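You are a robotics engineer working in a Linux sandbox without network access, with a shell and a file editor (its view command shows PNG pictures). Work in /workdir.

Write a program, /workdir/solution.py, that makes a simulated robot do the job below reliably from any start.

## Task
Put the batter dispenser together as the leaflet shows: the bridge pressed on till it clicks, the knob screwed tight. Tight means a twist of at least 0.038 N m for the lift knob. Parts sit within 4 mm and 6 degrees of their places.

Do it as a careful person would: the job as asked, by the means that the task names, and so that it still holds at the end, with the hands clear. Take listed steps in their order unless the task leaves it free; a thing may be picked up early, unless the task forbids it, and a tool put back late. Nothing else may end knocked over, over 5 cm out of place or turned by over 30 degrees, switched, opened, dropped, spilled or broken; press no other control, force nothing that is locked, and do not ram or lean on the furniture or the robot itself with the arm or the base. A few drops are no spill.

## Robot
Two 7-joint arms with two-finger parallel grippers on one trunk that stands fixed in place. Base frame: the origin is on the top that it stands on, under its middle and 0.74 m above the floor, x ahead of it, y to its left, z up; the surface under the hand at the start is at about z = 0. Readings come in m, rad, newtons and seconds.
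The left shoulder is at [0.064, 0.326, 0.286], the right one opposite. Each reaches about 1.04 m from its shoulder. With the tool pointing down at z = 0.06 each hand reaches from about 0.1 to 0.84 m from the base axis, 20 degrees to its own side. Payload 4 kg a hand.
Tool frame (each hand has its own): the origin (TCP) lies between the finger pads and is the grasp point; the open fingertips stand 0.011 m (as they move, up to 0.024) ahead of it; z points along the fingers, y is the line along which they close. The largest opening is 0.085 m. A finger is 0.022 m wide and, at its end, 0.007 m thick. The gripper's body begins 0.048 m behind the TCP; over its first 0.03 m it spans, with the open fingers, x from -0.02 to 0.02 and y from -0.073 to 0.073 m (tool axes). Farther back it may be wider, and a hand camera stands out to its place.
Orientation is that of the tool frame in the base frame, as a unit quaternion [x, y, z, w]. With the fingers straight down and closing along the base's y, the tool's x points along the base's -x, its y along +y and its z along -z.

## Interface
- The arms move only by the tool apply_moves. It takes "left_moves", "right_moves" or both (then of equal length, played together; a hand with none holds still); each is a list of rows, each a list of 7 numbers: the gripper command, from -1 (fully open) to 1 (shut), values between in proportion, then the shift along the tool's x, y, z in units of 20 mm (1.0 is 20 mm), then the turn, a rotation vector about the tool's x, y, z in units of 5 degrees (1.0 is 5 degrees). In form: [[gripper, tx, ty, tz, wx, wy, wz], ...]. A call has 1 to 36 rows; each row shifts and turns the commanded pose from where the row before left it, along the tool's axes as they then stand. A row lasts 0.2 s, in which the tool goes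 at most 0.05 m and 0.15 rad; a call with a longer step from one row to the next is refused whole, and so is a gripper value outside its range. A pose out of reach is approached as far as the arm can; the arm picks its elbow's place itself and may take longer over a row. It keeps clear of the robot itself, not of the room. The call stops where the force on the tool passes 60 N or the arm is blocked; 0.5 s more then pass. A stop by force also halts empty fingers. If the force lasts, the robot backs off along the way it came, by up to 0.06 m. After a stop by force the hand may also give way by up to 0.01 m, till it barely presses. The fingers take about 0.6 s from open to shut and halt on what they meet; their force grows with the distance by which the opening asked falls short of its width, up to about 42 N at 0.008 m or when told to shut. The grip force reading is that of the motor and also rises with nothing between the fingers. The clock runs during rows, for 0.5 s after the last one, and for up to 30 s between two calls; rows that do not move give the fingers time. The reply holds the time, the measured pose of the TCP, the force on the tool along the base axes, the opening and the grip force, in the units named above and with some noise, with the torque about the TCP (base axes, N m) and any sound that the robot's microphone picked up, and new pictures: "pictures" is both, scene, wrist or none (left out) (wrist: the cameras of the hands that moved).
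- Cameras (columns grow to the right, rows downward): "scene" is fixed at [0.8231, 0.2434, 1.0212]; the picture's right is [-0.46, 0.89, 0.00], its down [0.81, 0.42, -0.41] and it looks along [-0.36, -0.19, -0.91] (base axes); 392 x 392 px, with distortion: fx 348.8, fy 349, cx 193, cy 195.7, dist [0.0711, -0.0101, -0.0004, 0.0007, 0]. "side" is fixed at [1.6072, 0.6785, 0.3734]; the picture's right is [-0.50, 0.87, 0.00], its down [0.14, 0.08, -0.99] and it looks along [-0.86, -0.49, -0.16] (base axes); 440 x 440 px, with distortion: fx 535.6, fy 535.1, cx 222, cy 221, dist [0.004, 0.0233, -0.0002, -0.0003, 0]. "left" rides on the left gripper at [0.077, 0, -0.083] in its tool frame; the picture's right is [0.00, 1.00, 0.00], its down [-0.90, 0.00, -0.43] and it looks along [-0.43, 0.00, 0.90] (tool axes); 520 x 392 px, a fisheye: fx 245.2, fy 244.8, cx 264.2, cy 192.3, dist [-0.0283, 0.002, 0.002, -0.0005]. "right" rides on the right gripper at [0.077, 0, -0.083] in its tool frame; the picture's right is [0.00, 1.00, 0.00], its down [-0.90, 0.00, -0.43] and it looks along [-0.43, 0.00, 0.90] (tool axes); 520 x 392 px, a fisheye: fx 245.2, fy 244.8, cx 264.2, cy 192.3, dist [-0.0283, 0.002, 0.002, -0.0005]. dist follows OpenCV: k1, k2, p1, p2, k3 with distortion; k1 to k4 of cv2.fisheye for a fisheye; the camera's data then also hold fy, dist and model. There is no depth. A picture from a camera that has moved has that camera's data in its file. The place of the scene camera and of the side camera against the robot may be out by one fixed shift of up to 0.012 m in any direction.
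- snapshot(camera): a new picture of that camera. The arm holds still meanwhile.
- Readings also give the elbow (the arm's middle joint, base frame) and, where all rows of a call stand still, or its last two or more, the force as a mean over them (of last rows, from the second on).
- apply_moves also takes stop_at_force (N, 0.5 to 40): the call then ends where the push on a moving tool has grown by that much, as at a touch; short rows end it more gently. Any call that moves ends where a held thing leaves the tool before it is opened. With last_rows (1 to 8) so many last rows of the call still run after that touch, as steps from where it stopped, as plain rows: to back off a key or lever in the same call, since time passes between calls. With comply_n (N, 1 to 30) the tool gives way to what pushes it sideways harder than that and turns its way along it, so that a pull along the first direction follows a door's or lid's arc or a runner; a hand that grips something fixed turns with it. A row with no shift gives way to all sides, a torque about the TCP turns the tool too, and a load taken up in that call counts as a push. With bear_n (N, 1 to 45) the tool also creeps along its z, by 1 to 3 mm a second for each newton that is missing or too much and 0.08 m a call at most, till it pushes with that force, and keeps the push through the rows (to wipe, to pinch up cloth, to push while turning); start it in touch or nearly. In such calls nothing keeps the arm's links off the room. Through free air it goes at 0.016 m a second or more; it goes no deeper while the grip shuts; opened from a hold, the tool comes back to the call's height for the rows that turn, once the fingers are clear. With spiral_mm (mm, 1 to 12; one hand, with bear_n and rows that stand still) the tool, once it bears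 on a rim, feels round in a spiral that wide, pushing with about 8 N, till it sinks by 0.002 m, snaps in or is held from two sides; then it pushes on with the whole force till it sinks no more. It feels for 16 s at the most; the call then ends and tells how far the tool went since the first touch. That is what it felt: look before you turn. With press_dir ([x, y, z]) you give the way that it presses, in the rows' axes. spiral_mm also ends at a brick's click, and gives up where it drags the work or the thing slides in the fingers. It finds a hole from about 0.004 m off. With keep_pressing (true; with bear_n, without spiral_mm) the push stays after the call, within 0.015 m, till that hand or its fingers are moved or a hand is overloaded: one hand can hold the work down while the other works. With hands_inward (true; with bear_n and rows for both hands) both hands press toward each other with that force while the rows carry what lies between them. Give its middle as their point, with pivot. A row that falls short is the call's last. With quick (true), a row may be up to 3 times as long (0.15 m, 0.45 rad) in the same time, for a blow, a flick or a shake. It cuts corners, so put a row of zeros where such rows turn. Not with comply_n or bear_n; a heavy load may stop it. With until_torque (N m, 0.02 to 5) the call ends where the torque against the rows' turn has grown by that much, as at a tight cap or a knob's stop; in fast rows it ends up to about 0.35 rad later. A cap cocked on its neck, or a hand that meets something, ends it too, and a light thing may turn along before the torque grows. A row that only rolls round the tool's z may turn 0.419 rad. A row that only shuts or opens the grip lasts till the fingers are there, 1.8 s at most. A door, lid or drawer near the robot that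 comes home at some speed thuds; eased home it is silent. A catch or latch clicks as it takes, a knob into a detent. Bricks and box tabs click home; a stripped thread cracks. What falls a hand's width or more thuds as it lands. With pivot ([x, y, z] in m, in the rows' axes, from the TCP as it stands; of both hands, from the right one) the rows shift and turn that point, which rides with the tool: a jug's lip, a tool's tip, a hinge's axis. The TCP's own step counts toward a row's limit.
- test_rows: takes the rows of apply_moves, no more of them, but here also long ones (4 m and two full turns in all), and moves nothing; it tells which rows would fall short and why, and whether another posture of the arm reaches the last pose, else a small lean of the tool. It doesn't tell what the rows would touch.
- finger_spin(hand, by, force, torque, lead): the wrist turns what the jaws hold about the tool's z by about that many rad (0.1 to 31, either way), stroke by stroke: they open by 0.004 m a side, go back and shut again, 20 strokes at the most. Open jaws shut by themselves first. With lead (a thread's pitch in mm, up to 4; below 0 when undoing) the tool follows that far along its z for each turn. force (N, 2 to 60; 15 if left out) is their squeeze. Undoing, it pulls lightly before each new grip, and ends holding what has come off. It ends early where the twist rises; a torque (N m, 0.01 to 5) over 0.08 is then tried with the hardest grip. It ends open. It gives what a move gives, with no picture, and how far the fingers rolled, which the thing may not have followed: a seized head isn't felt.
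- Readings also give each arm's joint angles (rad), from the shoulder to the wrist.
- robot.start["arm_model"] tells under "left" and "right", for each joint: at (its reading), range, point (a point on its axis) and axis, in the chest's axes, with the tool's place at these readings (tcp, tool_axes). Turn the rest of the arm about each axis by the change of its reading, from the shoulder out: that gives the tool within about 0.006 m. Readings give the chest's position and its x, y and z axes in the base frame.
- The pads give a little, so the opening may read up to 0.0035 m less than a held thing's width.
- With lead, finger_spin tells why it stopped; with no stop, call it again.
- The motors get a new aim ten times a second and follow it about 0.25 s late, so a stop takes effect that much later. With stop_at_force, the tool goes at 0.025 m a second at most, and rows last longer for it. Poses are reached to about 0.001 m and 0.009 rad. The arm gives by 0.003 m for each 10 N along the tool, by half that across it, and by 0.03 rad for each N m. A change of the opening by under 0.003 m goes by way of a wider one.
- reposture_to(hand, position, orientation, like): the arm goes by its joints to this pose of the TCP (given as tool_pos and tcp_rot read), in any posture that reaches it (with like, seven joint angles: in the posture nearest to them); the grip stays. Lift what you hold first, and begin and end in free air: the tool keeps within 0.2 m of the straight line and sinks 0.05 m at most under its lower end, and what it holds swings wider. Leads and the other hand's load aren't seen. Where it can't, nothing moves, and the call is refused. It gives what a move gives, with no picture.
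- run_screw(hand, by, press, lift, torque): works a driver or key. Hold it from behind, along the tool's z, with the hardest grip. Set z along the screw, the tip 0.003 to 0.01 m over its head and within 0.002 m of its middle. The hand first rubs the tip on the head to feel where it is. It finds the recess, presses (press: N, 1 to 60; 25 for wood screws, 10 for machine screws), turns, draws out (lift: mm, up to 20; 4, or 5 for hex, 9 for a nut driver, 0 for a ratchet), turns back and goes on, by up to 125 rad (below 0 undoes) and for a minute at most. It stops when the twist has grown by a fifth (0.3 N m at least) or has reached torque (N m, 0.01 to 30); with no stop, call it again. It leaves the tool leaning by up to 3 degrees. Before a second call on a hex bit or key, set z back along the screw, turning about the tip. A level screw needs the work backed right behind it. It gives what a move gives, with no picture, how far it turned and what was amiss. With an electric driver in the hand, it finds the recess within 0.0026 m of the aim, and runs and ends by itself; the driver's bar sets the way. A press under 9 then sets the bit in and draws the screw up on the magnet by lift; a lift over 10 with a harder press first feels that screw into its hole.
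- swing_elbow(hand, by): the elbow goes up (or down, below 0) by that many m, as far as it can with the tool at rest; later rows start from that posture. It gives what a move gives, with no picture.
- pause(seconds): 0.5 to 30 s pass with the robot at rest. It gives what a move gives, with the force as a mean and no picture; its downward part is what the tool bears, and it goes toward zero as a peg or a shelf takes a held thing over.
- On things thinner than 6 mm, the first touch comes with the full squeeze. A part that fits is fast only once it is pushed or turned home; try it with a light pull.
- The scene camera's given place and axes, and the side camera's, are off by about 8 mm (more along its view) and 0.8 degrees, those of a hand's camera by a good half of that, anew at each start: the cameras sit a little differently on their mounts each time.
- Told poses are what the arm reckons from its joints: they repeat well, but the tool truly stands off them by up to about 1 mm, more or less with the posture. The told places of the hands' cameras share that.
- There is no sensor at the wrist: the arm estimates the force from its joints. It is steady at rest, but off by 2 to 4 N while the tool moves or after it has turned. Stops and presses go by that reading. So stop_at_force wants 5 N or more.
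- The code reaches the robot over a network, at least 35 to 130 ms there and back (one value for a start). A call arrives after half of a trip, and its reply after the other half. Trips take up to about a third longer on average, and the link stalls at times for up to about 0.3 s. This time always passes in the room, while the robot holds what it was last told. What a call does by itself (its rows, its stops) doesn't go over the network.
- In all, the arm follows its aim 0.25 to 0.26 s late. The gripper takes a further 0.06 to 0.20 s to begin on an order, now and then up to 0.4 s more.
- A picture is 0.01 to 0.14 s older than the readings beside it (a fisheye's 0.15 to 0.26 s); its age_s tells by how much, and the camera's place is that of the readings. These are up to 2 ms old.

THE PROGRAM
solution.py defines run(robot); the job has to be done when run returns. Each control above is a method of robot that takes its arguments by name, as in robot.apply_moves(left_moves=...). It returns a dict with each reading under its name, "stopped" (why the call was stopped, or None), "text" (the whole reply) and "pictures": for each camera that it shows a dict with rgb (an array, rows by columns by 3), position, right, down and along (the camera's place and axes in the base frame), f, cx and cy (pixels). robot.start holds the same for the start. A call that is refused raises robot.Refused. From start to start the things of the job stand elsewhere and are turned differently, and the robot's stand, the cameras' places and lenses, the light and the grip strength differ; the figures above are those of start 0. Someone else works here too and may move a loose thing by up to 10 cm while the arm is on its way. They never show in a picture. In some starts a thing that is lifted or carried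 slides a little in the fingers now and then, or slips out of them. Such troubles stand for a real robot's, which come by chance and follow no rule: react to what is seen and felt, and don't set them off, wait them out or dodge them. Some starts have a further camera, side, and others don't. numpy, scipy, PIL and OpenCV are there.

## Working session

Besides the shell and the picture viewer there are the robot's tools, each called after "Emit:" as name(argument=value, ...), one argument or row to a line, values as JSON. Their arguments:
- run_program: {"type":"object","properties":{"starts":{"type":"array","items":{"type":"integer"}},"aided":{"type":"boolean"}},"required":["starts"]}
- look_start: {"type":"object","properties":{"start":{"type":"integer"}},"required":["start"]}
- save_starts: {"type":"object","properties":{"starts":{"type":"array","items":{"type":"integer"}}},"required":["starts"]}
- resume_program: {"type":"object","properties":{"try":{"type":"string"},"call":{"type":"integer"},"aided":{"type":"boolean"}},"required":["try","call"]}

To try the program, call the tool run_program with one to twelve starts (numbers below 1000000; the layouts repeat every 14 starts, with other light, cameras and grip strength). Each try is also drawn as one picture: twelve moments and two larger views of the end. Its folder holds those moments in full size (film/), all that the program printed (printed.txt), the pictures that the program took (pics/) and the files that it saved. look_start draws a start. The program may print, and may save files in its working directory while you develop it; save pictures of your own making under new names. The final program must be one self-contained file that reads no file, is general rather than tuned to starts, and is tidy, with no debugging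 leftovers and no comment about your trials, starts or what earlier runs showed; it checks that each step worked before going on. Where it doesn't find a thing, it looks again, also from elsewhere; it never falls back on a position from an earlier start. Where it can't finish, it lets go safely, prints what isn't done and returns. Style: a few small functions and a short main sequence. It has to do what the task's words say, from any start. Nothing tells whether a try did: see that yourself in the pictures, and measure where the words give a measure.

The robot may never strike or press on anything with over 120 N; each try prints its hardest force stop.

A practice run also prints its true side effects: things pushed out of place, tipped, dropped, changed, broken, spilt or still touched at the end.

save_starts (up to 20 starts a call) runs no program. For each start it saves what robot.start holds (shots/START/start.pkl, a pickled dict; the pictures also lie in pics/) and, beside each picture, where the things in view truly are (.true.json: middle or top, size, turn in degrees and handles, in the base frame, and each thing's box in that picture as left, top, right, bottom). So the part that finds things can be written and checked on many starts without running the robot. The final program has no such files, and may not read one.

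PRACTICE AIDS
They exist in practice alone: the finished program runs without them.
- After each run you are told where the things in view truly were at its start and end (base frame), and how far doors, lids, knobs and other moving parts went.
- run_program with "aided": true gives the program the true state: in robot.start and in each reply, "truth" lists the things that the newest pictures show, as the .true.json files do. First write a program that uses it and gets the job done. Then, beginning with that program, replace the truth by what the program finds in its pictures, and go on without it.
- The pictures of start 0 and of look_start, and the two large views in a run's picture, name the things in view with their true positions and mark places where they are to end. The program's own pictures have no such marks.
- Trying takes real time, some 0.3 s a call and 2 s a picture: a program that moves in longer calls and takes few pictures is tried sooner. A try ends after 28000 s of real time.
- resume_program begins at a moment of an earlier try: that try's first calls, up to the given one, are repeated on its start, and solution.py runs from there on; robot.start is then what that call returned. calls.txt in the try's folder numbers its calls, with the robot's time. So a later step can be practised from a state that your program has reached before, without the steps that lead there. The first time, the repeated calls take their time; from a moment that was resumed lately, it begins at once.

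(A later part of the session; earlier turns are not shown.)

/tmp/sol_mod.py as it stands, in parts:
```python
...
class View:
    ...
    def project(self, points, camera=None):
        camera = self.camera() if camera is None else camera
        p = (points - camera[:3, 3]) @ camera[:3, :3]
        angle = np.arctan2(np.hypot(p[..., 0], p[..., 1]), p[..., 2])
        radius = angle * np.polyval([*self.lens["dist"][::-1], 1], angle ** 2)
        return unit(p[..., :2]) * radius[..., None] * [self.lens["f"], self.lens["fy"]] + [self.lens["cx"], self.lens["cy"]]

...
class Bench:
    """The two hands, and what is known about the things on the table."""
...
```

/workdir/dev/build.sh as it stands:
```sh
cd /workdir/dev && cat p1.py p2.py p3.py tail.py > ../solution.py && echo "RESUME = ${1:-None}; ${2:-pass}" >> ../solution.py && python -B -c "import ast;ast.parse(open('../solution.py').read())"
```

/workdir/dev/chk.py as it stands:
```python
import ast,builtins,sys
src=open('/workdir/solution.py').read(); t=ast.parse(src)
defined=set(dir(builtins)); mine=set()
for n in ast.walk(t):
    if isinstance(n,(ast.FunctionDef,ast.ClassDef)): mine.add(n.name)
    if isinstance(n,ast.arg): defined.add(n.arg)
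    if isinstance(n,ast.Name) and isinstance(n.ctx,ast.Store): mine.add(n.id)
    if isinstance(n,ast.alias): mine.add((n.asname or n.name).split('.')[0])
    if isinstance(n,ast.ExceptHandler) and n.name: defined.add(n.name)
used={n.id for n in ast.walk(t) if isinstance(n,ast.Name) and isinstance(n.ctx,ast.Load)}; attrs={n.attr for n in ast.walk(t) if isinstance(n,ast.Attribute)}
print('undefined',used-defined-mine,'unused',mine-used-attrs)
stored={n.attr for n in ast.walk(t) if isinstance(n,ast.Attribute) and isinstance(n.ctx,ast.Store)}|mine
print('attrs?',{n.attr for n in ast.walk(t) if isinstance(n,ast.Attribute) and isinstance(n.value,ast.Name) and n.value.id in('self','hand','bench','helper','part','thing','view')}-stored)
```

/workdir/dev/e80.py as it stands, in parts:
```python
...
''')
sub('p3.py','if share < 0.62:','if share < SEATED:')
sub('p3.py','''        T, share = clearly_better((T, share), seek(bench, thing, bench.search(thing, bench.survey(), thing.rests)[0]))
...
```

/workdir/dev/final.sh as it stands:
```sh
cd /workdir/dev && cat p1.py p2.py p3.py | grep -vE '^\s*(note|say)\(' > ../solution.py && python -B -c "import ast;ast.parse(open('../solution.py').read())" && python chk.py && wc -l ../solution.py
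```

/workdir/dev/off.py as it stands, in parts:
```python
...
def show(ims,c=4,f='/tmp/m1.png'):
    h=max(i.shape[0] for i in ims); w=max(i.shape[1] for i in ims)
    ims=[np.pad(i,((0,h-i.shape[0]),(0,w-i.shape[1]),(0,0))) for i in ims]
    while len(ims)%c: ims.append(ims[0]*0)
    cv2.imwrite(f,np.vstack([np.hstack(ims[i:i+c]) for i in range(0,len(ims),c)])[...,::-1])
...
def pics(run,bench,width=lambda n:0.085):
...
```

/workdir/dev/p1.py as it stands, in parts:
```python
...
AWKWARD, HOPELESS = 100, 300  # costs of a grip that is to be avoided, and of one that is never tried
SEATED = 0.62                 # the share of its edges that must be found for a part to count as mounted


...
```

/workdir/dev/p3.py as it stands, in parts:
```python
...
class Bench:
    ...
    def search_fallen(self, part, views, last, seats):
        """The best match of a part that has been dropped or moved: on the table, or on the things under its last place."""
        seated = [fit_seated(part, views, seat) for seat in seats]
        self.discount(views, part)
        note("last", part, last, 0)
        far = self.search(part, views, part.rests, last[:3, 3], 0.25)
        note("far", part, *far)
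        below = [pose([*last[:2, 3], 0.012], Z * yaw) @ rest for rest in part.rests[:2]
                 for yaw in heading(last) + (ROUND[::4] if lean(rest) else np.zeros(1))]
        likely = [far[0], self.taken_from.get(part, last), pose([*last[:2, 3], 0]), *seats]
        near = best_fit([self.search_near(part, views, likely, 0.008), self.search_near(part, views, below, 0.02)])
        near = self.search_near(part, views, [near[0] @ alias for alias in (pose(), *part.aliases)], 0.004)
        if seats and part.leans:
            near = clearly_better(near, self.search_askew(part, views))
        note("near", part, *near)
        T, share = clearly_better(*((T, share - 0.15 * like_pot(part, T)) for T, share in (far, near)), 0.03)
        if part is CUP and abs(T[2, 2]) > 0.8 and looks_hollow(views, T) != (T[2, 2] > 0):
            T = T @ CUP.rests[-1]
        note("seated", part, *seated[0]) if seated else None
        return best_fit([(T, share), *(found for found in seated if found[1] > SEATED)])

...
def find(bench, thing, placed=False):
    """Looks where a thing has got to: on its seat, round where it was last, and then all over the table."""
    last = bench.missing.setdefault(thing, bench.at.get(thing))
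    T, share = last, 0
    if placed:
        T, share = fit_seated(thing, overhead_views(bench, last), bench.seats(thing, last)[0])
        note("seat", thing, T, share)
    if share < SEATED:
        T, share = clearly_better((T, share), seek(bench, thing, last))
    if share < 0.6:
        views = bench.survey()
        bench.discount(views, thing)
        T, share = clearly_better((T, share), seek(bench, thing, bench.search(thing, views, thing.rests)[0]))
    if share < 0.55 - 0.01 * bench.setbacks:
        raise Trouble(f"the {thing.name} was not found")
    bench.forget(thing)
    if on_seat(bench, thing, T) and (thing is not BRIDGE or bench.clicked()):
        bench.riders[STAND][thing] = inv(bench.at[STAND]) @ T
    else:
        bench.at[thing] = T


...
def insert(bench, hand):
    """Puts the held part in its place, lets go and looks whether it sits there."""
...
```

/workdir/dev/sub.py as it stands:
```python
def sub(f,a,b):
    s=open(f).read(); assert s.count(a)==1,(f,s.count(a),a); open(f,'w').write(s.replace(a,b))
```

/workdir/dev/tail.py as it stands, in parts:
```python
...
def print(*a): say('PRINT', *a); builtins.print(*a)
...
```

```bash
cat /tmp/reg1.txt
```

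```text
033_start44 hoop v27 0.86 (old 0.87) [-1.  1.  0.] lean 0/0 z 0.017 46s seat 0.00 
033_start44 hoop v33 0.96 (old 0.96) [-1.  1. -0.] lean 0/0 z 0.017 39s seat 0.00 
033_start44 rod v57 0.84 (old 0.84) [-2.  4. -4.] lean 96/93 z 0.008 31s seat 0.15 
033_start44 rod v63 0.96 (old 0.96) [0. 2. 2.] lean 93/93 z 0.008 72s seat 0.00 
033_start44 rod v69 0.87 (old 0.86) [-1.  2.  0.] lean 93/93 z 0.007 28s seat 0.00 
033_start44 knob v96 0.65 (old 0.60) [1. 0. 1.] lean 0/1 z 0.245 14s seat 0.65 
033_start54 knob v61 0.88 (old 0.81) [ 0. -1.  2.] lean 0/1 z 0.245 16s seat 0.88 
033_start55 cup v21 0.85 (old 0.83) [-1.  1. -1.] lean 3/0 z 0.015 17s seat 0.00 
034_start56 cup v21 0.78 (old 0.79) [ 1. -0. -2.] lean 1/0 z 0.033 16s seat 0.48 
034_start56 hopper v45 0.84 (old 0.99) [-1.  1. -1.] lean 3/0 z 0.069 22s seat 0.00 
034_start67 bridge v57 0.93 (old 0.94) [-1.  1. -1.] lean 0/0 z 0.014 20s seat 0.00 
034_start69 hoop v27 0.96 (old 0.97) [-1.  1. -0.] lean 0/0 z 0.017 71s seat 0.00 
034_start69 hopper v45 0.73 (old 0.46) [-1.  0. -1.] lean 93/93 z 0.174 42s seat 0.38 
034_start69 hopper v80 0.76 (old 0.51) [-2. -0. -1.] lean 83/82 z 0.173 47s seat 0.34 
038_start86 spring v45 0.68 (old 0.70) [-0.  2. -2.] lean 6/0 z 0.031 11s seat 0.53 
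038_start86 knob v63 0.88 (old 0.89) [ 1. -1.  4.] lean 8/0 z 0.014 23s seat 0.20 
038_start87 hoop v27 0.88 (old 0.90) [-1. -2. -0.] lean 0/0 z 0.017 39s seat 0.00 
038_start87 spring v51 0.86 (old 0.86) [ 1. -1. -0.] lean 2/0 z 0.045 16s seat 0.00 
038_start88 cup v21 0.92 (old 0.91) [-0. -0.  0.] lean 0/0 z 0.015 17s seat 0.64 
038_start88 cup v27 0.84 (old 0.84) [-1. -0. -2.] lean 1/0 z 0.033 17s seat 0.51 
038_start88 hopper v45 0.78 (old 0.94) [ 0. -1.  0.] lean 0/0 z 0.069 32s seat 0.00 
038_start88 bridge v69 0.88 (old 0.78) [-0. -0. -0.] lean 171/180 z 0.014 16s seat 0.18 
038_start88 bridge v90 0.86 (old 0.76) [ 0. -0. -0.] lean 180/180 z 0.014 18s seat 0.00 
038_start88 bridge v101 0.89 (old 0.77) [-0. -0.  0.] lean 172/180 z 0.014 15s seat 0.00 
038_start89 hoop v27 0.88 (old 0.25) [-1. -1. -1.] lean 174/174 z 0.012 39s seat 0.30 
038_start89 hoop v122 0.66 (old 0.63) [-13.  -8.  23.] lean 2/179 z 0.156 36s seat 0.55 <<<<
038_start90 cup v23 0.87 (old 0.55) [ 0.  2. -3.] lean 1/8 z 0.030 15s seat 0.87 
038_start90 hoop v51 0.89 (old 0.89) [ 0.  3. -1.] lean 10/9 z 0.026 41s seat 0.28 
038_start90 knob v87 0.38 (old 0.46) [-30.   1. -77.] lean 77/134 z 0.117 13s seat 0.35 <<<<
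038_start91 hoop v27 0.92 (old 0.92) [ 0.  1. -2.] lean 11/11 z 0.026 37s seat 0.28 
038_start91 rod v45 0.90 (old 0.41) [1. 2. 0.] lean 0/0 z 0.096 31s seat 0.00 
038_start92 cup v24 0.82 (old 0.83) [-0. -1.  0.] lean 0/0 z 0.015 15s seat 0.00 
038_start92 rod v48 0.96 (old 0.78) [-1.  3. -1.] lean 93/93 z 0.008 38s seat 0.19 
038_start93 hopper v33 0.89 (old 0.89) [ 1.  1. -1.] lean 63/63 z 0.035 50s seat 0.39 
038_start93 rod v48 0.94 (old 0.91) [0. 3. 1.] lean 83/83 z 0.019 38s seat 0.14 
038_start93 bridge v65 0.77 (old 0.60) [-1.  1.  1.] lean 90/90 z 0.010 13s seat 0.00 
039_start93 bridge v4 0.84 (old 0.85) [1. 1. 1.] lean 84/90 z 0.010 16s seat 0.00 
039_start93 bridge v11 0.93 (old 0.94) [ 0.  2. -1.] lean 0/0 z 0.014 16s seat 0.00 
039_start93 bridge v17 0.95 (old 0.96) [ 0.  2. -1.] lean 0/0 z 0.014 17s seat 0.00 
040_start89 hoop v4 0.86 (old 0.86) [ 0. -1. -0.] lean 174/174 z 0.012 43s seat 0.00 
040_start89 hoop v15 0.92 (old 0.93) [-0. -0.  0.] lean 0/0 z 0.017 43s seat 0.00 
041_start88 bridge v16 0.88 (old 0.89) [-0.  0. -0.] lean 180/180 z 0.014 24s seat 0.00 
041_start88 bridge v23 0.93 (old 0.94) [ 1. -1. -1.] lean 0/0 z 0.014 25s seat 0.00 
multiprocessing.pool.RemoteTraceback: 
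"""
Traceback (most recent call last):
  File "/workdir/dev/t63.py", line 18, in job
    b.taken_from[part]=b.where(part); b.forget(part); vs=V[j-3:j+1]
                       ~~~~~~~^^^^^^
  File "/tmp/sol_mod.py", line 719, in where
    return self.at[base] @ self.riders.get(base, {}).get(part, pose())
           ~~~~~~~^^^^^^
KeyError: <sol_mod.Part object at 0x7f721af35150>
"""

The above exception was the direct cause of the following exception:

Traceback (most recent call last):
  File "/workdir/dev/t63.py", line 29, in <module>
    for o in p.imap(job,[(r,sys.argv[2:]) for r in runs]):
             ~~~~~~^^^^^^^^^^^^^^^^^^^^^^^^^^^^^^^^^^^^^^
KeyError: <sol_mod.Part object at 0x7f7219e726c0>
```

```bash
cd /workdir/dev; python - <<'E'
from sub import sub
sub('p1.py','''SEATED = 0.62                 # the share of its edges that must be found for a part to count as mounted
''','')
sub('p3.py','if share < SEATED:','if share < 0.62:')
sub('p3.py','found[1] > SEATED','found[1] > 0.75')
E
head -1 ../runs/044_start122/dev.txt; head -1 ../runs/044_start125/dev.txt
python - <<'E'
import pickle,glob,collections,numpy as np
import sys; sys.path.insert(0,'/workdir/dev')
D=collections.defaultdict(list)
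for f in sorted(glob.glob('/workdir/runs/0[34]*/dev.txt')):
    for l in open(f):
        if l.startswith('seat '):
            w=l.split(); D[w[1]].append((float(w[4]),f.split('/')[-2],' '.join(w[5:])))
for k,v in D.items():
    v.sort(); print(k,len(v)); [print('   ',x) for x in v[:6]]
E
sh build.sh "('044_start122','hopper')" "STOP='rod'; DROPS={'hopper':[5]}"
```

```text
drops {'hopper': [3], 'rod': [5]}
drops {'rod': [4], 'hoop': [3]}
cup 51
    (0.63, '038_start93', 'err(0.3 1.9 -1.7) tilt 0.5/0')
    (0.69, '035_start69', 'err(0.5 1.3 -0.8) tilt 0.5/0')
    (0.69, '035_start83', 'err(0.4 1.8 -0.6) tilt 0.6/0')
    (0.7, '033_start49', 'err(-1.7 -1.0 -2.2) tilt 0.4/0')
    (0.7, '038_start87', 'err(1.5 -0.5 -0.2) tilt 0.6/0')
    (0.7, '044_start119', 'err(-0.2 1.3 -3.2) tilt 0.4/0')
hoop 52
    (0.58, '038_start89', 'ERR[-16. 9. 3.] lean 1/179')
    (0.77, '033_start54', 'err(1.0 -0.2 1.1 0.1d) tilt 0.9/1')
    (0.83, '033_start44', 'err(0.6 0.1 0.2 -1.1d) tilt 1.1/1')
    (0.83, '034_start69', 'err(-0.2 -0.1 -0.5 0.7d) tilt 0.9/1')
    (0.83, '038_start86', 'err(1.4 -0.3 0.0 -0.9d) tilt 0.8/1')
    (0.83, '044_start117', 'err(0.1 -1.2 -0.0 0.0d) tilt 0.7/1')
hopper 51
    (0.77, '038_start87', 'err(-0.3 -1.5 -0.8) tilt 0.6/1')
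    (0.81, '033_start44', 'err(-0.9 1.7 -0.5) tilt 0.6/1')
    (0.81, '044_start117', 'err(-0.5 -1.5 -0.1) tilt 0.3/1')
    (0.82, '038_start93', 'err(0.6 2.0 -1.0) tilt 0.1/1')
    (0.82, '044_start115', 'err(0.4 -1.1 0.3) tilt 0.8/1')
    (0.85, '035_start80', 'err(1.2 1.5 0.0) tilt 0.4/1')
rod 47
    (0.63, '033_start54', 'err(1.4 -0.7 2.2) tilt 0.7/1')
    (0.65, '033_start44', 'err(0.0 1.4 1.1) tilt 0.4/1')
    (0.69, '038_start92', 'err(-0.4 0.6 0.5) tilt 0.8/1')
    (0.69, '038_start93', 'err(-0.0 0.8 1.3) tilt 0.5/1')
    (0.69, '044_start117', 'err(-1.0 -0.2 0.6) tilt 0.6/1')
    (0.7, '033_start55', 'err(-0.5 0.7 0.7) tilt 0.5/1')
spring 46
    (0.7, '044_start115', 'err(-1.2 -0.2 -1.4) tilt 0.3/1')
    (0.75, '038_start87', 'err(-0.1 -1.5 1.5) tilt 0.2/1')
    (0.77, '033_start54', 'err(-1.6 -0.0 0.7) tilt 0.2/1')
    (0.78, '034_start72', 'err(-0.8 0.5 2.3) tilt 0.3/1')
    (0.78, '035_start77', 'err(-0.2 -0.4 1.4) tilt 0.2/1')
    (0.79, '034_start74', 'err(-0.7 -0.4 0.5) tilt 0.4/1')
bridge 46
    (0.69, '033_start54', 'err(-0.7 -0.2 1.2 0.5d) tilt 0.4/1')
    (0.79, '033_start52', 'err(0.2 -0.2 0.1 0.2d) tilt 0.2/1')
    (0.8, '033_start43', 'err(1.3 0.5 0.2 -0.7d) tilt 0.2/1')
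    (0.8, '034_start59', 'err(-1.0 -0.1 -0.9 -0.7d) tilt 0.1/1')
    (0.8, '044_start115', 'err(1.6 -0.5 1.0 -0.1d) tilt 0.3/1')
    (0.8, '044_start117', 'err(-0.7 -1.4 0.5 -0.4d) tilt 0.5/1')
knob 43
    (0.22, '044_start112', 'ERR[-15. -4. 123.] lean 0/175')
    (0.48, '033_start54', 'err(1.1 -1.6 1.7) tilt 0.5/1')
    (0.59, '033_start44', 'err(0.4 -0.9 0.4) tilt 0.3/1')
    (0.73, '034_start59', 'err(0.1 -0.7 1.7) tilt 0.4/1')
    (0.77, '044_start119', 'err(-0.4 1.0 0.7) tilt 0.4/1')
    (0.79, '044_start115', 'err(1.6 -0.6 1.2) tilt 0.6/1')
```

```bash
cd /workdir/dev; python - <<'E'
from sub import sub
sub('p3.py','found[1] > 0.75','found[1] > 0.78 - 0.03 * self.setbacks')
E
sh build.sh "('044_start122','hopper')" "STOP='rod'; DROPS={'hopper':[3]}"
```

```text
(no output)
```

Emit:
resume_program(
  try="044_start122",
  call=143,
  aided=true,
)

```text
start 122: the program ran to its end; ended at 507 s after 78 calls; force stops 0; side effects: none; picture: runs/045_start122/film.png
truly, at the start (base frame, m): dispenser stand middle [0.441, -0.08, 0.089], turned 118.0 degrees; drip cup middle [0.147, 0.038, 0.015], turned 144.0 degrees; hoop bracket middle [0.63, 0.17, 0.017], turned -131.0 degrees; batter hopper middle [0.915, 0.005, 0.069], turned -174.0 degrees; valve rod middle [0.202, -0.141, 0.096], turned -170.0 degrees; valve spring middle [0.161, -0.149, 0.045], turned -170.0 degrees; guide bridge middle [0.36, 0.175, 0.014], turned 15.0 degrees; lift knob middle [0.12, -0.156, 0.04], turned -170.0 degrees; leaflet middle [0.485, -0.318, 0.133], turned 180.0 degrees; parts block middle [0.161, -0.149, 0.023], turned -170.0 degrees
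truly, at the end (base frame, m): dispenser stand middle [0.441, -0.08, 0.089], turned 118.0 degrees; drip cup middle [0.455, -0.073, 0.027], turned 66.0 degrees; hoop bracket middle [0.439, -0.081, 0.156], turned 118.0 degrees; batter hopper middle [0.453, -0.074, 0.113], turned -115.0 degrees; valve rod middle [0.202, -0.141, 0.096], turned -170.0 degrees; valve spring middle [0.161, -0.149, 0.045], turned -170.0 degrees; guide bridge middle [0.36, 0.175, 0.014], turned 15.0 degrees; lift knob middle [0.12, -0.156, 0.04], turned -170.0 degrees; leaflet middle [0.485, -0.318, 0.133], turned 180.0 degrees
Trying again: the hopper slipped out.
```

```bash
cd /workdir; ls runs | tail -3; dev/dv 045_start122 170 | grep -v REFUSED | head -40; tail -1 solution.py
```

```text
044_start124
044_start125
045_start122
== hopper from call 143
plan hopper left cost 13.3 tilt 45
locate hopper #150 v0 0.85 err(-0.6 0.4 -1.7) tilt 0.0/0
locate hopper #153 v1 0.91 err(-0.6 0.5 -1.5) tilt 0.0/0
gripped hopper #158 383s l [ 0.8817 -0.0346  0.1343] F [-1.5  0.8  0.1] M 0.050 w 0.0057 21.7 true [0.912, 0.003, 0.07] [0.009, 0.13] -173.0 1
low way hopper #160 387s l [ 0.8563 -0.0198  0.2723] F [-0.5  1.1 -1.3] M -0.180 w 0.0057 21.7 true [0.887, 0.017, 0.208] [0.147, 0.269] -173.0 1 off [255.5   4.8 -64.4]
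   INJECTED DROP [0.8567, -0.0199, 0.3371]
PRINT Trying again: the hopper slipped out.
   truth {'name': 'batter hopper', 'centre': [0.907, 0.008, 0.069], 'size': [0.114, 0.114, 0.12], 'yaw': -175.0, 'tilt': 0, 'foot_top_z': [0.009, 0.129]}
last hopper #179 v5 0.00 err(-17.7 11.2 201.5) tilt 0.3/0
far hopper #179 v5 0.84 err(-1.3 -1.8 -2.8) tilt 0.0/0
near hopper #179 v5 0.85 err(-1.7 -1.4 -3.0) tilt 1.4/0
plan hopper left cost 13.8 tilt 45
plan hopper left cost 14.5 tilt 45
locate hopper #185 v6 0.88 err(-1.0 0.3 -2.0) tilt 0.0/0
locate hopper #188 v7 0.91 err(-1.1 0.6 -1.5) tilt 0.0/0
gripped hopper #193 448s l [ 0.8732 -0.0299  0.1337] F [ 0.7 -0.5  0.6] M -0.090 w 0.0059 22.1 true [0.903, 0.007, 0.069] [0.009, 0.13] -172.0 0
low way hopper #195 452s l [ 0.8489 -0.0164  0.272 ] F [-1.1 -0.6 -2. ] M 0.050 w 0.0059 21.5 true [0.879, 0.021, 0.208] [0.147, 0.269] -172.0 1 off [189.6  86.  -64.7]
in hand hopper #206 v9 0.93 err(-2.0 0.3 0.0) tilt 1.0/1 d [-1.2  2.9 -2.4] [0.5 0.3 0.4]
locate stand #206 v9 1.00 err(-2.1 0.8 0.0 -0.8d) tilt 0.0/0
refine hoop #206 v9 1.00 err(-3.4 0.4 -0.3 -1.2d) tilt 0.7/1
down hopper #209 492s l [ 0.4687 -0.118   0.1789] F [-0.8  1.4  0.9] M -0.200 w 0.0059 21.9 true [0.454, -0.074, 0.114] [0.054, 0.174] -115.0 0 off [ 1.4 -1.1 -0. ]
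seat hopper #221 v11 0.86 err(-1.2 -0.1 0.7) tilt 0.2/1
== rod from call 221
Traceback (most recent call last):
  File "solution.py", line 1611, in run
    try: resume(SPY[0], *RESUME) if RESUME else _run(SPY[0])
  File "solution.py", line 1600, in resume
    for part in ORDER[ORDER.index(PARTS[name]):] if name in PARTS else (): persevere(bench, mount, part)
  File "solution.py", line 1587, in persevere
    if name == STOP: raise SystemError('dev stop')
SystemError: dev stop
{'stand': ([0.441, -0.08, 0.089], [0.0, 0.178], 118.0, 0), 'cup': ([0.455, -0.073, 0.027], [0.012, 0.042], 66.0, 0), 'hoop': ([0.439, -0.081, 0.156], [0.138, 0.174], 118.
END #221 507s cpu 206 real 115 {'cpu': 206, 'apply_moves ': 30, 'apply_moves  n': 27, 'reposture_to ': 8, 'reposture_to  n': 6, 'apply_moves stop_at_force': 44, 'apply_mo
RESUME = ('044_start122','hopper'); STOP='rod'; DROPS={'hopper':[3]}
```

```bash
cd /workdir/dev; sh final.sh; cp ../solution.py final_v2.py; grep -nE "note\(|say\(|TRUE|truth|pickle|open\(" ../solution.py
```

```text
undefined set() unused {'__init__', '_', 'run'}
attrs? set()
1488 ../solution.py
```

Emit:
run_program(
  starts=[126,127,128,129,130,131,132,133,134,135,136,137],
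)

```text
start 126: the program ran to its end; ended at 1020 s after 434 calls; force stops 0; side effects: none; picture: runs/046_start126/film.png
truly, at the start (base frame, m): dispenser stand middle [0.475, 0.078, 0.089], turned -98.0 degrees; drip cup middle [0.422, -0.071, 0.015], turned -139.0 degrees; hoop bracket middle [0.682, 0.133, 0.017], turned -9.0 degrees; batter hopper middle [0.869, -0.015, 0.069], turned -171.0 degrees; valve rod middle [0.223, -0.084, 0.096], turned -175.0 degrees; valve spring middle [0.181, -0.088, 0.045], turned -175.0 degrees; guide bridge middle [0.292, 0.152, 0.014], turned -169.0 degrees; lift knob middle [0.139, -0.091, 0.04], turned -175.0 degrees; leaflet middle [0.608, -0.313, 0.133], turned -179.0 degrees; parts block middle [0.181, -0.088, 0.023], turned -175.0 degrees
truly, at the end (base frame, m): dispenser stand middle [0.475, 0.078, 0.089], turned -98.0 degrees; drip cup middle [0.461, 0.08, 0.027], turned -41.0 degrees; hoop bracket middle [0.478, 0.078, 0.156], turned -98.0 degrees; batter hopper middle [0.461, 0.08, 0.113], turned -131.0 degrees; valve rod middle [0.46, 0.08, 0.145], turned -132.0 degrees; valve spring middle [0.461, 0.081, 0.153], turned -114.0 degrees; guide bridge middle [0.459, 0.08, 0.177], turned 83.0 degrees; lift knob middle [0.458, 0.08, 0.239], turned -119.0 degrees

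start 127: the program ran to its end; ended at 1467 s after 622 calls; force stops 0; side effects: none; picture: runs/046_start127/film.png
truly, at the start (base frame, m): dispenser stand middle [0.263, 0.077, 0.089], turned -84.0 degrees; drip cup middle [0.401, 0.022, 0.015], turned 10.0 degrees; hoop bracket middle [0.222, 0.264, 0.017], turned -72.0 degrees; batter hopper middle [0.255, 0.456, 0.069], turned -105.0 degrees; valve rod middle [0.268, -0.212, 0.096], turned -114.0 degrees; valve spring middle [0.251, -0.25, 0.045], turned -114.0 degrees; guide bridge middle [0.117, 0.02, 0.014], turned -61.0 degrees; lift knob middle [0.234, -0.289, 0.04], turned -114.0 degrees; leaflet middle [0.587, 0.073, 0.133], turned -88.0 degrees; draining pot middle [0.255, 0.456, 0.052], turned -105.0 degrees; parts block middle [0.251, -0.25, 0.023], turned -114.0 degrees
truly, at the end (base frame, m): dispenser stand middle [0.263, 0.077, 0.089], turned -84.0 degrees; drip cup middle [0.248, 0.077, 0.027], turned -3.0 degrees; hoop bracket middle [0.265, 0.077, 0.156], turned -84.0 degrees; batter hopper middle [0.248, 0.075, 0.113], turned 171.0 degrees; valve rod middle [0.247, 0.075, 0.145], turned -104.0 degrees; valve spring middle [0.246, 0.076, 0.153], turned -91.0 degrees; guide bridge middle [0.246, 0.075, 0.177], turned -84.0 degrees; lift knob middle [0.245, 0.075, 0.239], turned -96.0 degrees
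Trying again: the cup slipped out.
Trying again: the cup slipped out.

start 128: the program ran to its end; ended at 1066 s after 426 calls; force stops 0; side effects: none; picture: runs/046_start128/film.png
truly, at the start (base frame, m): dispenser stand middle [0.213, 0.133, 0.089], turned -159.0 degrees; drip cup middle [0.396, 0.11, 0.015], turned -114.0 degrees; hoop bracket middle [0.44, -0.066, 0.017], turned -65.0 degrees; batter hopper middle [0.829, -0.073, 0.069], turned -153.0 degrees; valve rod middle [0.174, -0.097, 0.096], turned -170.0 degrees; valve spring middle [0.133, -0.105, 0.045], turned -170.0 degrees; guide bridge middle [0.551, 0.132, 0.014], turned 51.0 degrees; lift knob middle [0.091, -0.112, 0.04], turned -170.0 degrees; leaflet middle [0.597, -0.281, 0.133], turned -177.0 degrees
truly, at the end (base frame, m): dispenser stand middle [0.213, 0.133, 0.089], turned -159.0 degrees; drip cup middle [0.208, 0.146, 0.027], turned -94.0 degrees; hoop bracket middle [0.214, 0.131, 0.156], turned -159.0 degrees; batter hopper middle [0.208, 0.147, 0.113], turned -71.0 degrees; valve rod middle [0.208, 0.148, 0.145], turned -165.0 degrees; guide bridge middle [0.208, 0.148, 0.177], turned 22.0 degrees; lift knob middle [0.207, 0.149, 0.239], turned -163.0 degrees

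start 129: the program ran to its end; ended at 1045 s after 429 calls; force stops 0; side effects: none; picture: runs/046_start129/film.png
truly, at the start (base frame, m): dispenser stand middle [0.548, -0.087, 0.089], turned -80.0 degrees; drip cup middle [0.1, 0.101, 0.015], turned -130.0 degrees; hoop bracket middle [0.498, 0.202, 0.017], turned -161.0 degrees; batter hopper middle [0.836, 0.065, 0.069], turned -163.0 degrees; valve rod middle [0.324, -0.095, 0.096], turned -166.0 degrees; valve spring middle [0.283, -0.105, 0.045], turned -166.0 degrees; guide bridge middle [0.375, 0.014, 0.014], turned -114.0 degrees; lift knob middle [0.242, -0.115, 0.04], turned -166.0 degrees; leaflet middle [0.433, -0.321, 0.133], turned 179.0 degrees; parts block middle [0.283, -0.105, 0.023], turned -166.0 degrees
truly, at the end (base frame, m): dispenser stand middle [0.548, -0.087, 0.089], turned -80.0 degrees; drip cup middle [0.534, -0.09, 0.027], turned 105.0 degrees; hoop bracket middle [0.55, -0.086, 0.156], turned -80.0 degrees; batter hopper middle [0.533, -0.089, 0.113], turned 178.0 degrees; valve rod middle [0.532, -0.089, 0.145], turned 162.0 degrees; valve spring middle [0.532, -0.09, 0.153], turned 167.0 degrees; guide bridge middle [0.532, -0.09, 0.177], turned -80.0 degrees; lift knob middle [0.531, -0.089, 0.239], turned 161.0 degrees

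start 130: the program ran to its end; ended at 1072 s after 437 calls; force stops 0; side effects: none; picture: runs/046_start130/film.png
truly, at the start (base frame, m): dispenser stand middle [0.289, 0.02, 0.089], turned -66.0 degrees; drip cup middle [0.141, -0.178, 0.015], turned -8.0 degrees; hoop bracket middle [0.343, 0.283, 0.017], turned 95.0 degrees; batter hopper middle [0.317, 0.512, 0.069], turned -68.0 degrees; valve rod middle [0.356, -0.239, 0.096], turned -60.0 degrees; valve spring middle [0.377, -0.276, 0.045], turned -60.0 degrees; guide bridge middle [0.431, -0.08, 0.014], turned -94.0 degrees; lift knob middle [0.398, -0.312, 0.04], turned -60.0 degrees; parts block middle [0.377, -0.276, 0.023], turned -60.0 degrees; leaflet middle [0.61, 0.187, 0.133], turned -94.0 degrees
truly, at the end (base frame, m): dispenser stand middle [0.289, 0.02, 0.089], turned -66.0 degrees; hoop bracket middle [0.291, 0.022, 0.156], turned -66.0 degrees; batter hopper middle [0.277, 0.015, 0.113], turned -161.0 degrees; valve rod middle [0.276, 0.014, 0.145], turned -43.0 degrees; valve spring middle [0.276, 0.014, 0.153], turned -33.0 degrees; guide bridge middle [0.276, 0.015, 0.177], turned -65.0 degrees; lift knob middle [0.275, 0.014, 0.239], turned 6.0 degrees

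start 131: the program ran to its end; ended at 1068 s after 432 calls; force stops 0; side effects: none; picture: runs/046_start131/film.png
truly, at the start (base frame, m): dispenser stand middle [0.225, 0.053, 0.089], turned -124.0 degrees; drip cup middle [0.172, -0.103, 0.015], turned 148.0 degrees; hoop bracket middle [0.271, 0.291, 0.017], turned -75.0 degrees; batter hopper middle [0.379, 0.492, 0.069], turned -63.0 degrees; valve rod middle [0.338, -0.162, 0.096], turned -90.0 degrees; valve spring middle [0.338, -0.204, 0.045], turned -90.0 degrees; guide bridge middle [0.476, -0.263, 0.014], turned -8.0 degrees; lift knob middle [0.337, -0.246, 0.04], turned -90.0 degrees; leaflet middle [0.521, 0.053, 0.133], turned -90.0 degrees; parts block middle [0.338, -0.204, 0.023], turned -90.0 degrees; draining pot middle [0.379, 0.492, 0.052], turned -63.0 degrees
truly, at the end (base frame, m): dispenser stand middle [0.225, 0.053, 0.089], turned -124.0 degrees; drip cup middle [0.212, 0.06, 0.027], turned -51.0 degrees; hoop bracket middle [0.228, 0.051, 0.156], turned -124.0 degrees; batter hopper middle [0.213, 0.06, 0.113], turned -154.0 degrees; valve rod middle [0.212, 0.06, 0.145], turned -104.0 degrees; valve spring middle [0.213, 0.06, 0.153], turned -114.0 degrees; guide bridge middle [0.212, 0.061, 0.177], turned 57.0 degrees; lift knob middle [0.211, 0.061, 0.239], turned -97.0 degrees

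start 132: the program ran to its end; ended at 1228 s after 513 calls; force stops 0; side effects: none; picture: runs/046_start132/film.png
truly, at the start (base frame, m): dispenser stand middle [0.231, 0.011, 0.089], turned 78.0 degrees; drip cup middle [0.391, -0.237, 0.015], turned 91.0 degrees; hoop bracket middle [0.285, 0.221, 0.017], turned 54.0 degrees; batter hopper middle [0.264, 0.411, 0.069], turned -104.0 degrees; valve rod middle [0.289, -0.224, 0.096], turned -103.0 degrees; valve spring middle [0.28, -0.265, 0.045], turned -103.0 degrees; guide bridge middle [0.255, -0.127, 0.014], turned -150.0 degrees; lift knob middle [0.27, -0.306, 0.04], turned -103.0 degrees; leaflet middle [0.501, 0.025, 0.133], turned -90.0 degrees; draining pot middle [0.264, 0.411, 0.052], turned -104.0 degrees; parts block middle [0.28, -0.265, 0.023], turned -103.0 degrees
truly, at the end (base frame, m): dispenser stand middle [0.231, 0.011, 0.089], turned 78.0 degrees; drip cup middle [0.246, 0.009, 0.027], turned 150.0 degrees; hoop bracket middle [0.229, 0.011, 0.156], turned 78.0 degrees; batter hopper middle [0.246, 0.008, 0.113], turned -174.0 degrees; valve rod middle [0.247, 0.008, 0.145], turned -109.0 degrees; valve spring middle [0.246, 0.008, 0.153], turned -120.0 degrees; guide bridge middle [0.247, 0.007, 0.177], turned -101.0 degrees; lift knob middle [0.248, 0.007, 0.239], turned -94.0 degrees
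Trying again: the cup slipped out.

start 133: the program ran to its end; ended at 1073 s after 440 calls; force stops 0; side effects: none; picture: runs/046_start133/film.png
truly, at the start (base frame, m): dispenser stand middle [0.177, 0.027, 0.089], turned 86.0 degrees; drip cup middle [0.354, 0.062, 0.015], turned -29.0 degrees; hoop bracket middle [0.264, 0.251, 0.017], turned 31.0 degrees; batter hopper middle [0.196, 0.507, 0.069], turned -74.0 degrees; valve rod middle [0.316, -0.207, 0.096], turned -57.0 degrees; valve spring middle [0.339, -0.242, 0.045], turned -57.0 degrees; guide bridge middle [0.2, -0.147, 0.014], turned -114.0 degrees; lift knob middle [0.362, -0.277, 0.04], turned -57.0 degrees; parts block middle [0.339, -0.242, 0.023], turned -57.0 degrees; leaflet middle [0.568, 0.158, 0.133], turned -91.0 degrees
truly, at the end (base frame, m): dispenser stand middle [0.177, 0.027, 0.089], turned 86.0 degrees; drip cup middle [0.191, 0.027, 0.027], turned -34.0 degrees; hoop bracket middle [0.174, 0.027, 0.156], turned 86.0 degrees; batter hopper middle [0.19, 0.025, 0.113], turned 160.0 degrees; valve rod middle [0.191, 0.026, 0.145], turned -82.0 degrees; valve spring middle [0.192, 0.026, 0.153], turned -75.0 degrees; guide bridge middle [0.191, 0.025, 0.177], turned -95.0 degrees; lift knob middle [0.192, 0.026, 0.239], turned -64.0 degrees

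start 134: the program ran to its end; ended at 1093 s after 446 calls; force stops 0; side effects: none; picture: runs/046_start134/film.png
truly, at the start (base frame, m): dispenser stand middle [0.246, 0.008, 0.089], turned -55.0 degrees; drip cup middle [0.438, -0.302, 0.015], turned 43.0 degrees; hoop bracket middle [0.356, 0.288, 0.017], turned 66.0 degrees; batter hopper middle [0.424, 0.46, 0.069], turned -92.0 degrees; valve rod middle [0.289, -0.18, 0.096], turned -61.0 degrees; valve spring middle [0.31, -0.217, 0.045], turned -61.0 degrees; guide bridge middle [0.423, 0.116, 0.014], turned 89.0 degrees; lift knob middle [0.33, -0.253, 0.04], turned -61.0 degrees; leaflet middle [0.584, -0.017, 0.133], turned -93.0 degrees; draining pot middle [0.424, 0.46, 0.052], turned -92.0 degrees; parts block middle [0.31, -0.217, 0.023], turned -61.0 degrees
truly, at the end (base frame, m): dispenser stand middle [0.246, 0.008, 0.089], turned -55.0 degrees; drip cup middle [0.234, -0.001, 0.027], turned -147.0 degrees; hoop bracket middle [0.248, 0.01, 0.156], turned -55.0 degrees; batter hopper middle [0.235, 0.0, 0.113], turned -176.0 degrees; valve rod middle [0.234, 0.0, 0.145], turned -47.0 degrees; valve spring middle [0.234, 0.001, 0.153], turned -42.0 degrees; guide bridge middle [0.234, 0.0, 0.177], turned 124.0 degrees; lift knob middle [0.233, -0.001, 0.239], turned -42.0 degrees

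start 135: the program ran to its end; ended at 1154 s after 487 calls; force stops 0; side effects: none; picture: runs/046_start135/film.png
truly, at the start (base frame, m): dispenser stand middle [0.172, -0.012, 0.089], turned -94.0 degrees; drip cup middle [0.126, -0.142, 0.015], turned -26.0 degrees; hoop bracket middle [0.024, 0.195, 0.017], turned -91.0 degrees; batter hopper middle [0.298, 0.218, 0.06], turned -15.0 degrees; valve rod middle [0.167, -0.337, 0.096], turned -70.0 degrees; valve spring middle [0.181, -0.377, 0.045], turned -70.0 degrees; guide bridge middle [0.294, -0.172, 0.014], turned 101.0 degrees; lift knob middle [0.195, -0.417, 0.04], turned -70.0 degrees; leaflet middle [0.482, -0.084, 0.133], turned -95.0 degrees; parts block middle [0.181, -0.377, 0.023], turned -70.0 degrees
truly, at the end (base frame, m): dispenser stand middle [0.172, -0.011, 0.089], turned -94.0 degrees; drip cup middle [0.157, -0.01, 0.027], turned -29.0 degrees; hoop bracket middle [0.175, -0.011, 0.156], turned -94.0 degrees; batter hopper middle [0.157, -0.01, 0.113], turned -5.0 degrees; valve rod middle [0.156, -0.01, 0.145], turned -32.0 degrees; valve spring middle [0.154, -0.009, 0.153], turned -38.0 degrees; guide bridge middle [0.155, -0.01, 0.177], turned 86.0 degrees; lift knob middle [0.154, -0.01, 0.239], turned -57.0 degrees
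Trying again: the cup slipped out.
Trying again: the hopper slipped out.

start 136: the program ran to its end; ended at 1035 s after 426 calls; force stops 0; side effects: none; picture: runs/046_start136/film.png
truly, at the start (base frame, m): dispenser stand middle [0.441, -0.079, 0.089], turned 118.0 degrees; drip cup middle [0.147, 0.038, 0.015], turned 144.0 degrees; hoop bracket middle [0.63, 0.17, 0.017], turned -131.0 degrees; batter hopper middle [0.915, 0.005, 0.069], turned -174.0 degrees; valve rod middle [0.203, -0.141, 0.096], turned -170.0 degrees; valve spring middle [0.161, -0.149, 0.045], turned -170.0 degrees; guide bridge middle [0.36, 0.175, 0.014], turned 15.0 degrees; lift knob middle [0.12, -0.156, 0.04], turned -170.0 degrees; leaflet middle [0.486, -0.318, 0.133], turned 180.0 degrees; parts block middle [0.161, -0.149, 0.023], turned -170.0 degrees
truly, at the end (base frame, m): dispenser stand middle [0.441, -0.079, 0.089], turned 118.0 degrees; drip cup middle [0.454, -0.072, 0.027], turned 66.0 degrees; hoop bracket middle [0.439, -0.081, 0.156], turned 118.0 degrees; batter hopper middle [0.454, -0.072, 0.113], turned 124.0 degrees; valve rod middle [0.455, -0.072, 0.145], turned -151.0 degrees; valve spring middle [0.456, -0.071, 0.153], turned -143.0 degrees; guide bridge middle [0.455, -0.072, 0.177], turned -63.0 degrees; lift knob middle [0.456, -0.071, 0.239], turned -150.0 degrees

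start 137: the program ran to its end; ended at 1199 s after 498 calls; force stops 0; side effects: none; picture: runs/046_start137/film.png
truly, at the start (base frame, m): dispenser stand middle [0.504, 0.098, 0.089], turned -3.0 degrees; drip cup middle [0.372, 0.182, 0.015], turned -67.0 degrees; hoop bracket middle [0.728, 0.054, 0.017], turned 90.0 degrees; batter hopper middle [0.906, -0.095, 0.069], turned -153.0 degrees; valve rod middle [0.298, -0.146, 0.096], turned 172.0 degrees; valve spring middle [0.256, -0.14, 0.045], turned 172.0 degrees; guide bridge middle [0.33, -0.018, 0.014], turned 56.0 degrees; lift knob middle [0.215, -0.135, 0.04], turned 172.0 degrees; leaflet middle [0.442, -0.315, 0.133], turned -176.0 degrees; parts block middle [0.257, -0.14, 0.023], turned 172.0 degrees
truly, at the end (base frame, m): dispenser stand middle [0.504, 0.098, 0.089], turned -3.0 degrees; drip cup middle [0.503, 0.084, 0.027], turned -152.0 degrees; hoop bracket middle [0.504, 0.101, 0.156], turned -3.0 degrees; batter hopper middle [0.504, 0.083, 0.113], turned -96.0 degrees; valve rod middle [0.505, 0.082, 0.145], turned -162.0 degrees; valve spring middle [0.505, 0.082, 0.153], turned -148.0 degrees; guide bridge middle [0.504, 0.082, 0.177], turned 178.0 degrees; lift knob middle [0.504, 0.081, 0.239], turned -159.0 degrees
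Trying again: the bridge slipped out.
Trying again: the bridge slipped out.
```

```bash
cd /workdir/runs; ls 046_start128 046_start128/film; ls 046_start128/pics | tail -8; echo; grep -n "finger_spin" 046_start128/calls.txt | tail -4; tail -5 046_start128/calls.txt; for d in 046_*; do echo $d $(grep -c finger_spin $d/calls.txt) $(cat $d/printed.txt | wc -l); done
```

```text
046_start128:
calls.txt
film
film.png
pics
printed.txt
solution.py

046_start128/film:
00_0s.png
01_56s.png
02_82s.png
03_132s.png
04_188s.png
05_266s.png
06_337s.png
07_467s.png
08_576s.png
09_795s.png
10_946s.png
11_1066s.png
410_left.json
410_left.png
419_right.json
419_right.png
471_right.json
471_right.png
474_right.json
474_right.png

398:398 974.6 s finger_spin
400:400 989.1 s finger_spin
402:402 1008.7 s finger_spin
405:405 1028.0 s finger_spin
422 1057.2 s apply_moves
423 1058.3 s pause
424 1058.3 s snapshot
425 1063.2 s reposture_to
426 1066.0 s reposture_to
046_start126 14 0
046_start127 14 2
046_start128 14 0
046_start129 14 0
046_start130 14 0
046_start131 14 0
046_start132 14 1
046_start133 14 0
046_start134 14 0
046_start135 14 2
046_start136 14 0
046_start137 14 2
```

View /workdir/runs/046_start128/film.png

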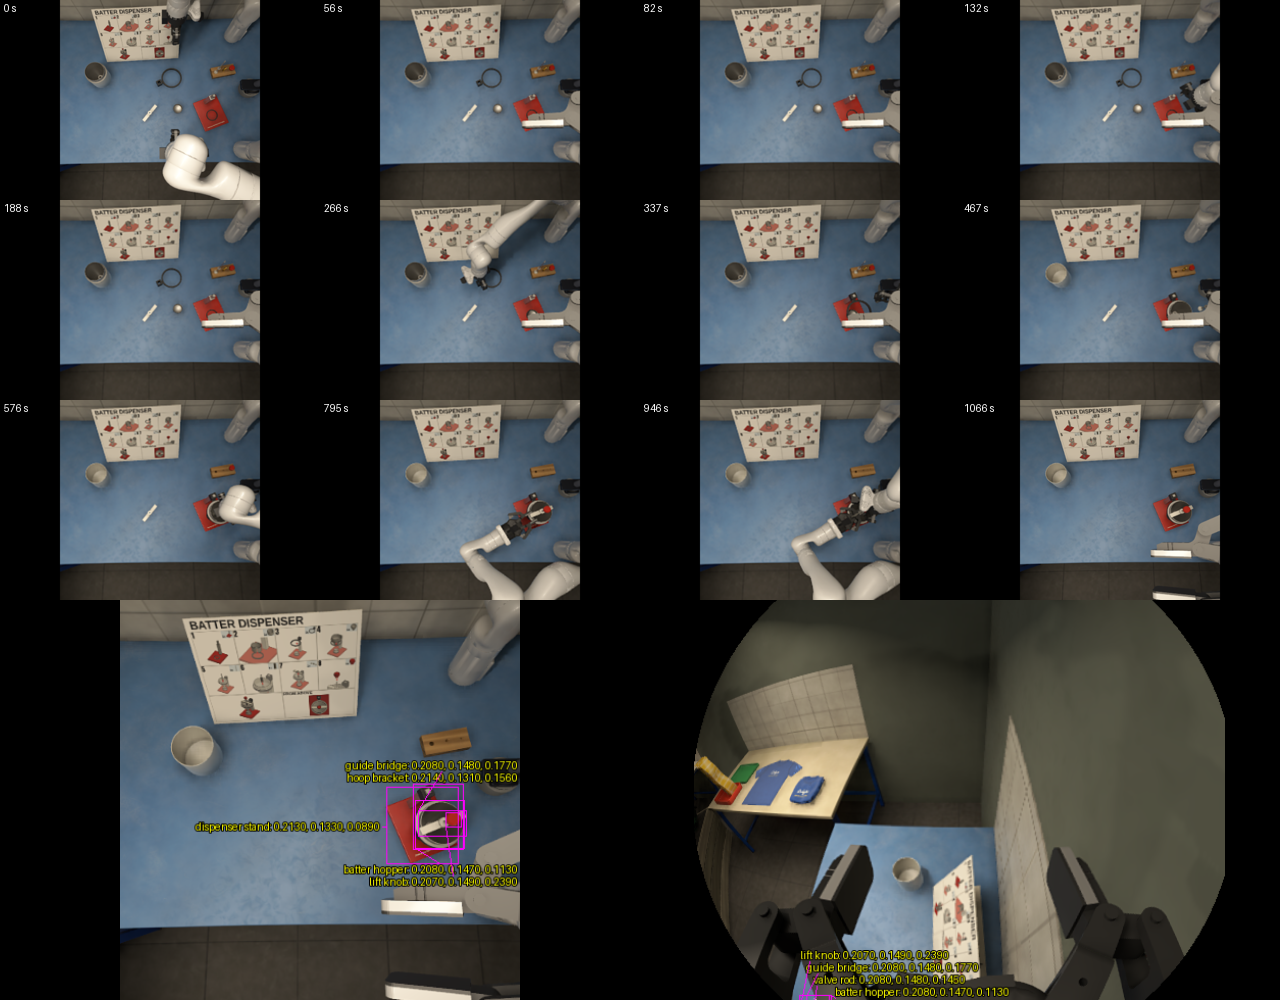

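View /workdir/runs/046_start130/film.png

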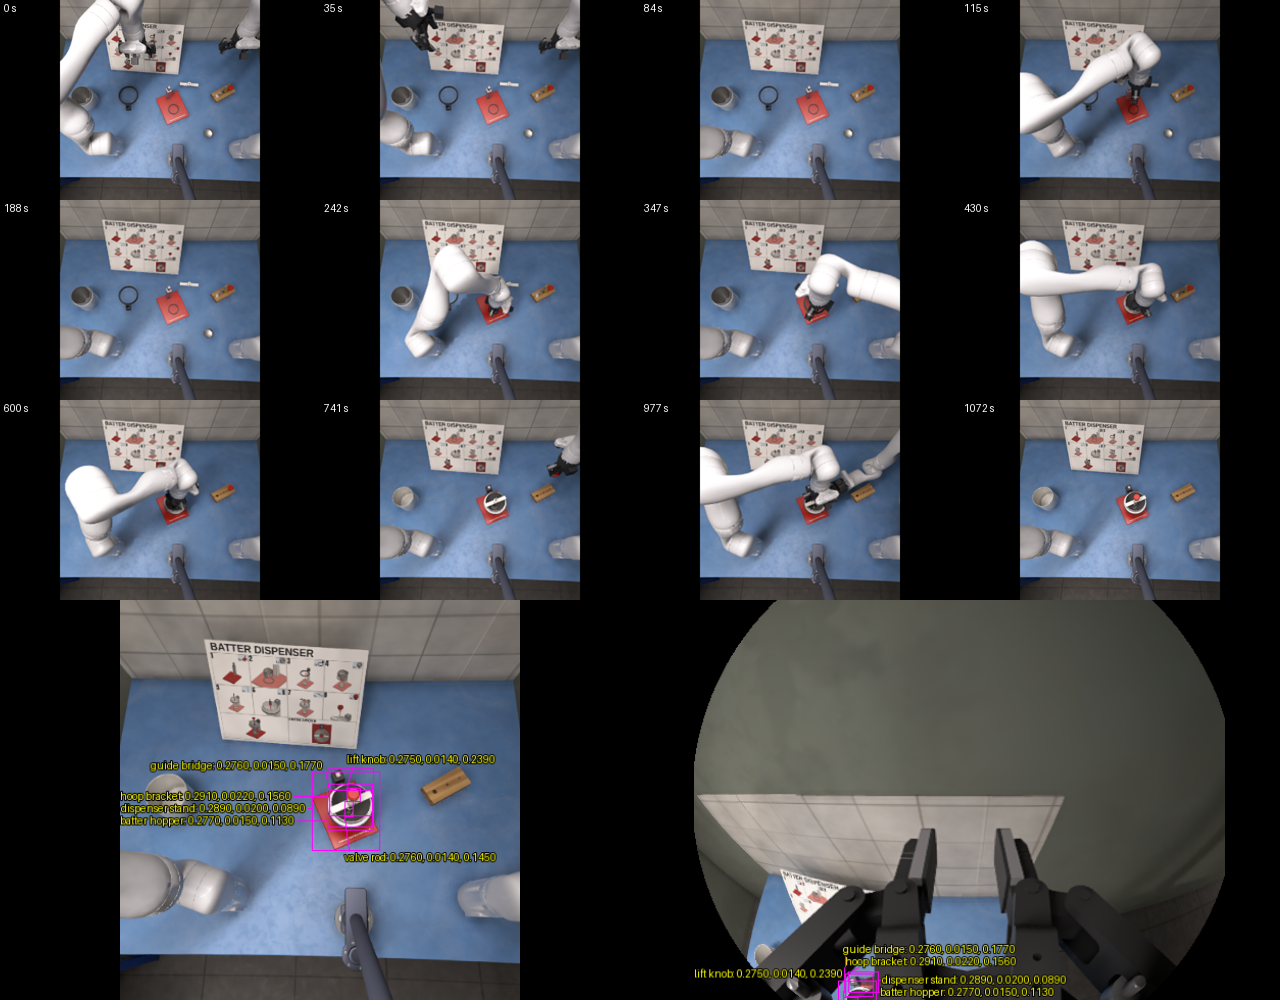

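```bash
cd /workdir/dev; cat > t73.py <<'E'
from off import *
ims=[]
for run,c in (('046_start128',(0.208,0.147)),('046_start130',(0.277,0.015))):
    b=Bench(_R); V=pics(run,b); ks=list(V)
    for k in ks[-4:]:
        v=V[k]; px=v.project(np.array([[*c,z] for z in (0,.25)])+np.array([[.07,.07,0],[-.07,-.07,0],[.07,-.07,0],[-.07,.07,0]])[:,None]).reshape(-1,2)
        m=np.clip(px.mean(0),0,[520,392]); r=110
        im=(255*(v.lens['rgb']/255)**.7).astype(np.uint8); s=440/(2*r)
        im=cv2.warpAffine(im,np.array([[s,0,(r-m[0])*s],[0,s,(r-m[1])*s]]),(440,440),flags=cv2.INTER_CUBIC)
        cv2.putText(im,'%s %d'%(run[-3:],k),(5,20),0,.6,(255,255,0),2); ims.append(im)
show(ims)
E
python t73.py
```

```text
Traceback (most recent call last):
  File "/workdir/dev/t73.py", line 4, in <module>
    b=Bench(_R); V=pics(run,b); ks=list(V)
            ^^
NameError: name '_R' is not defined
```

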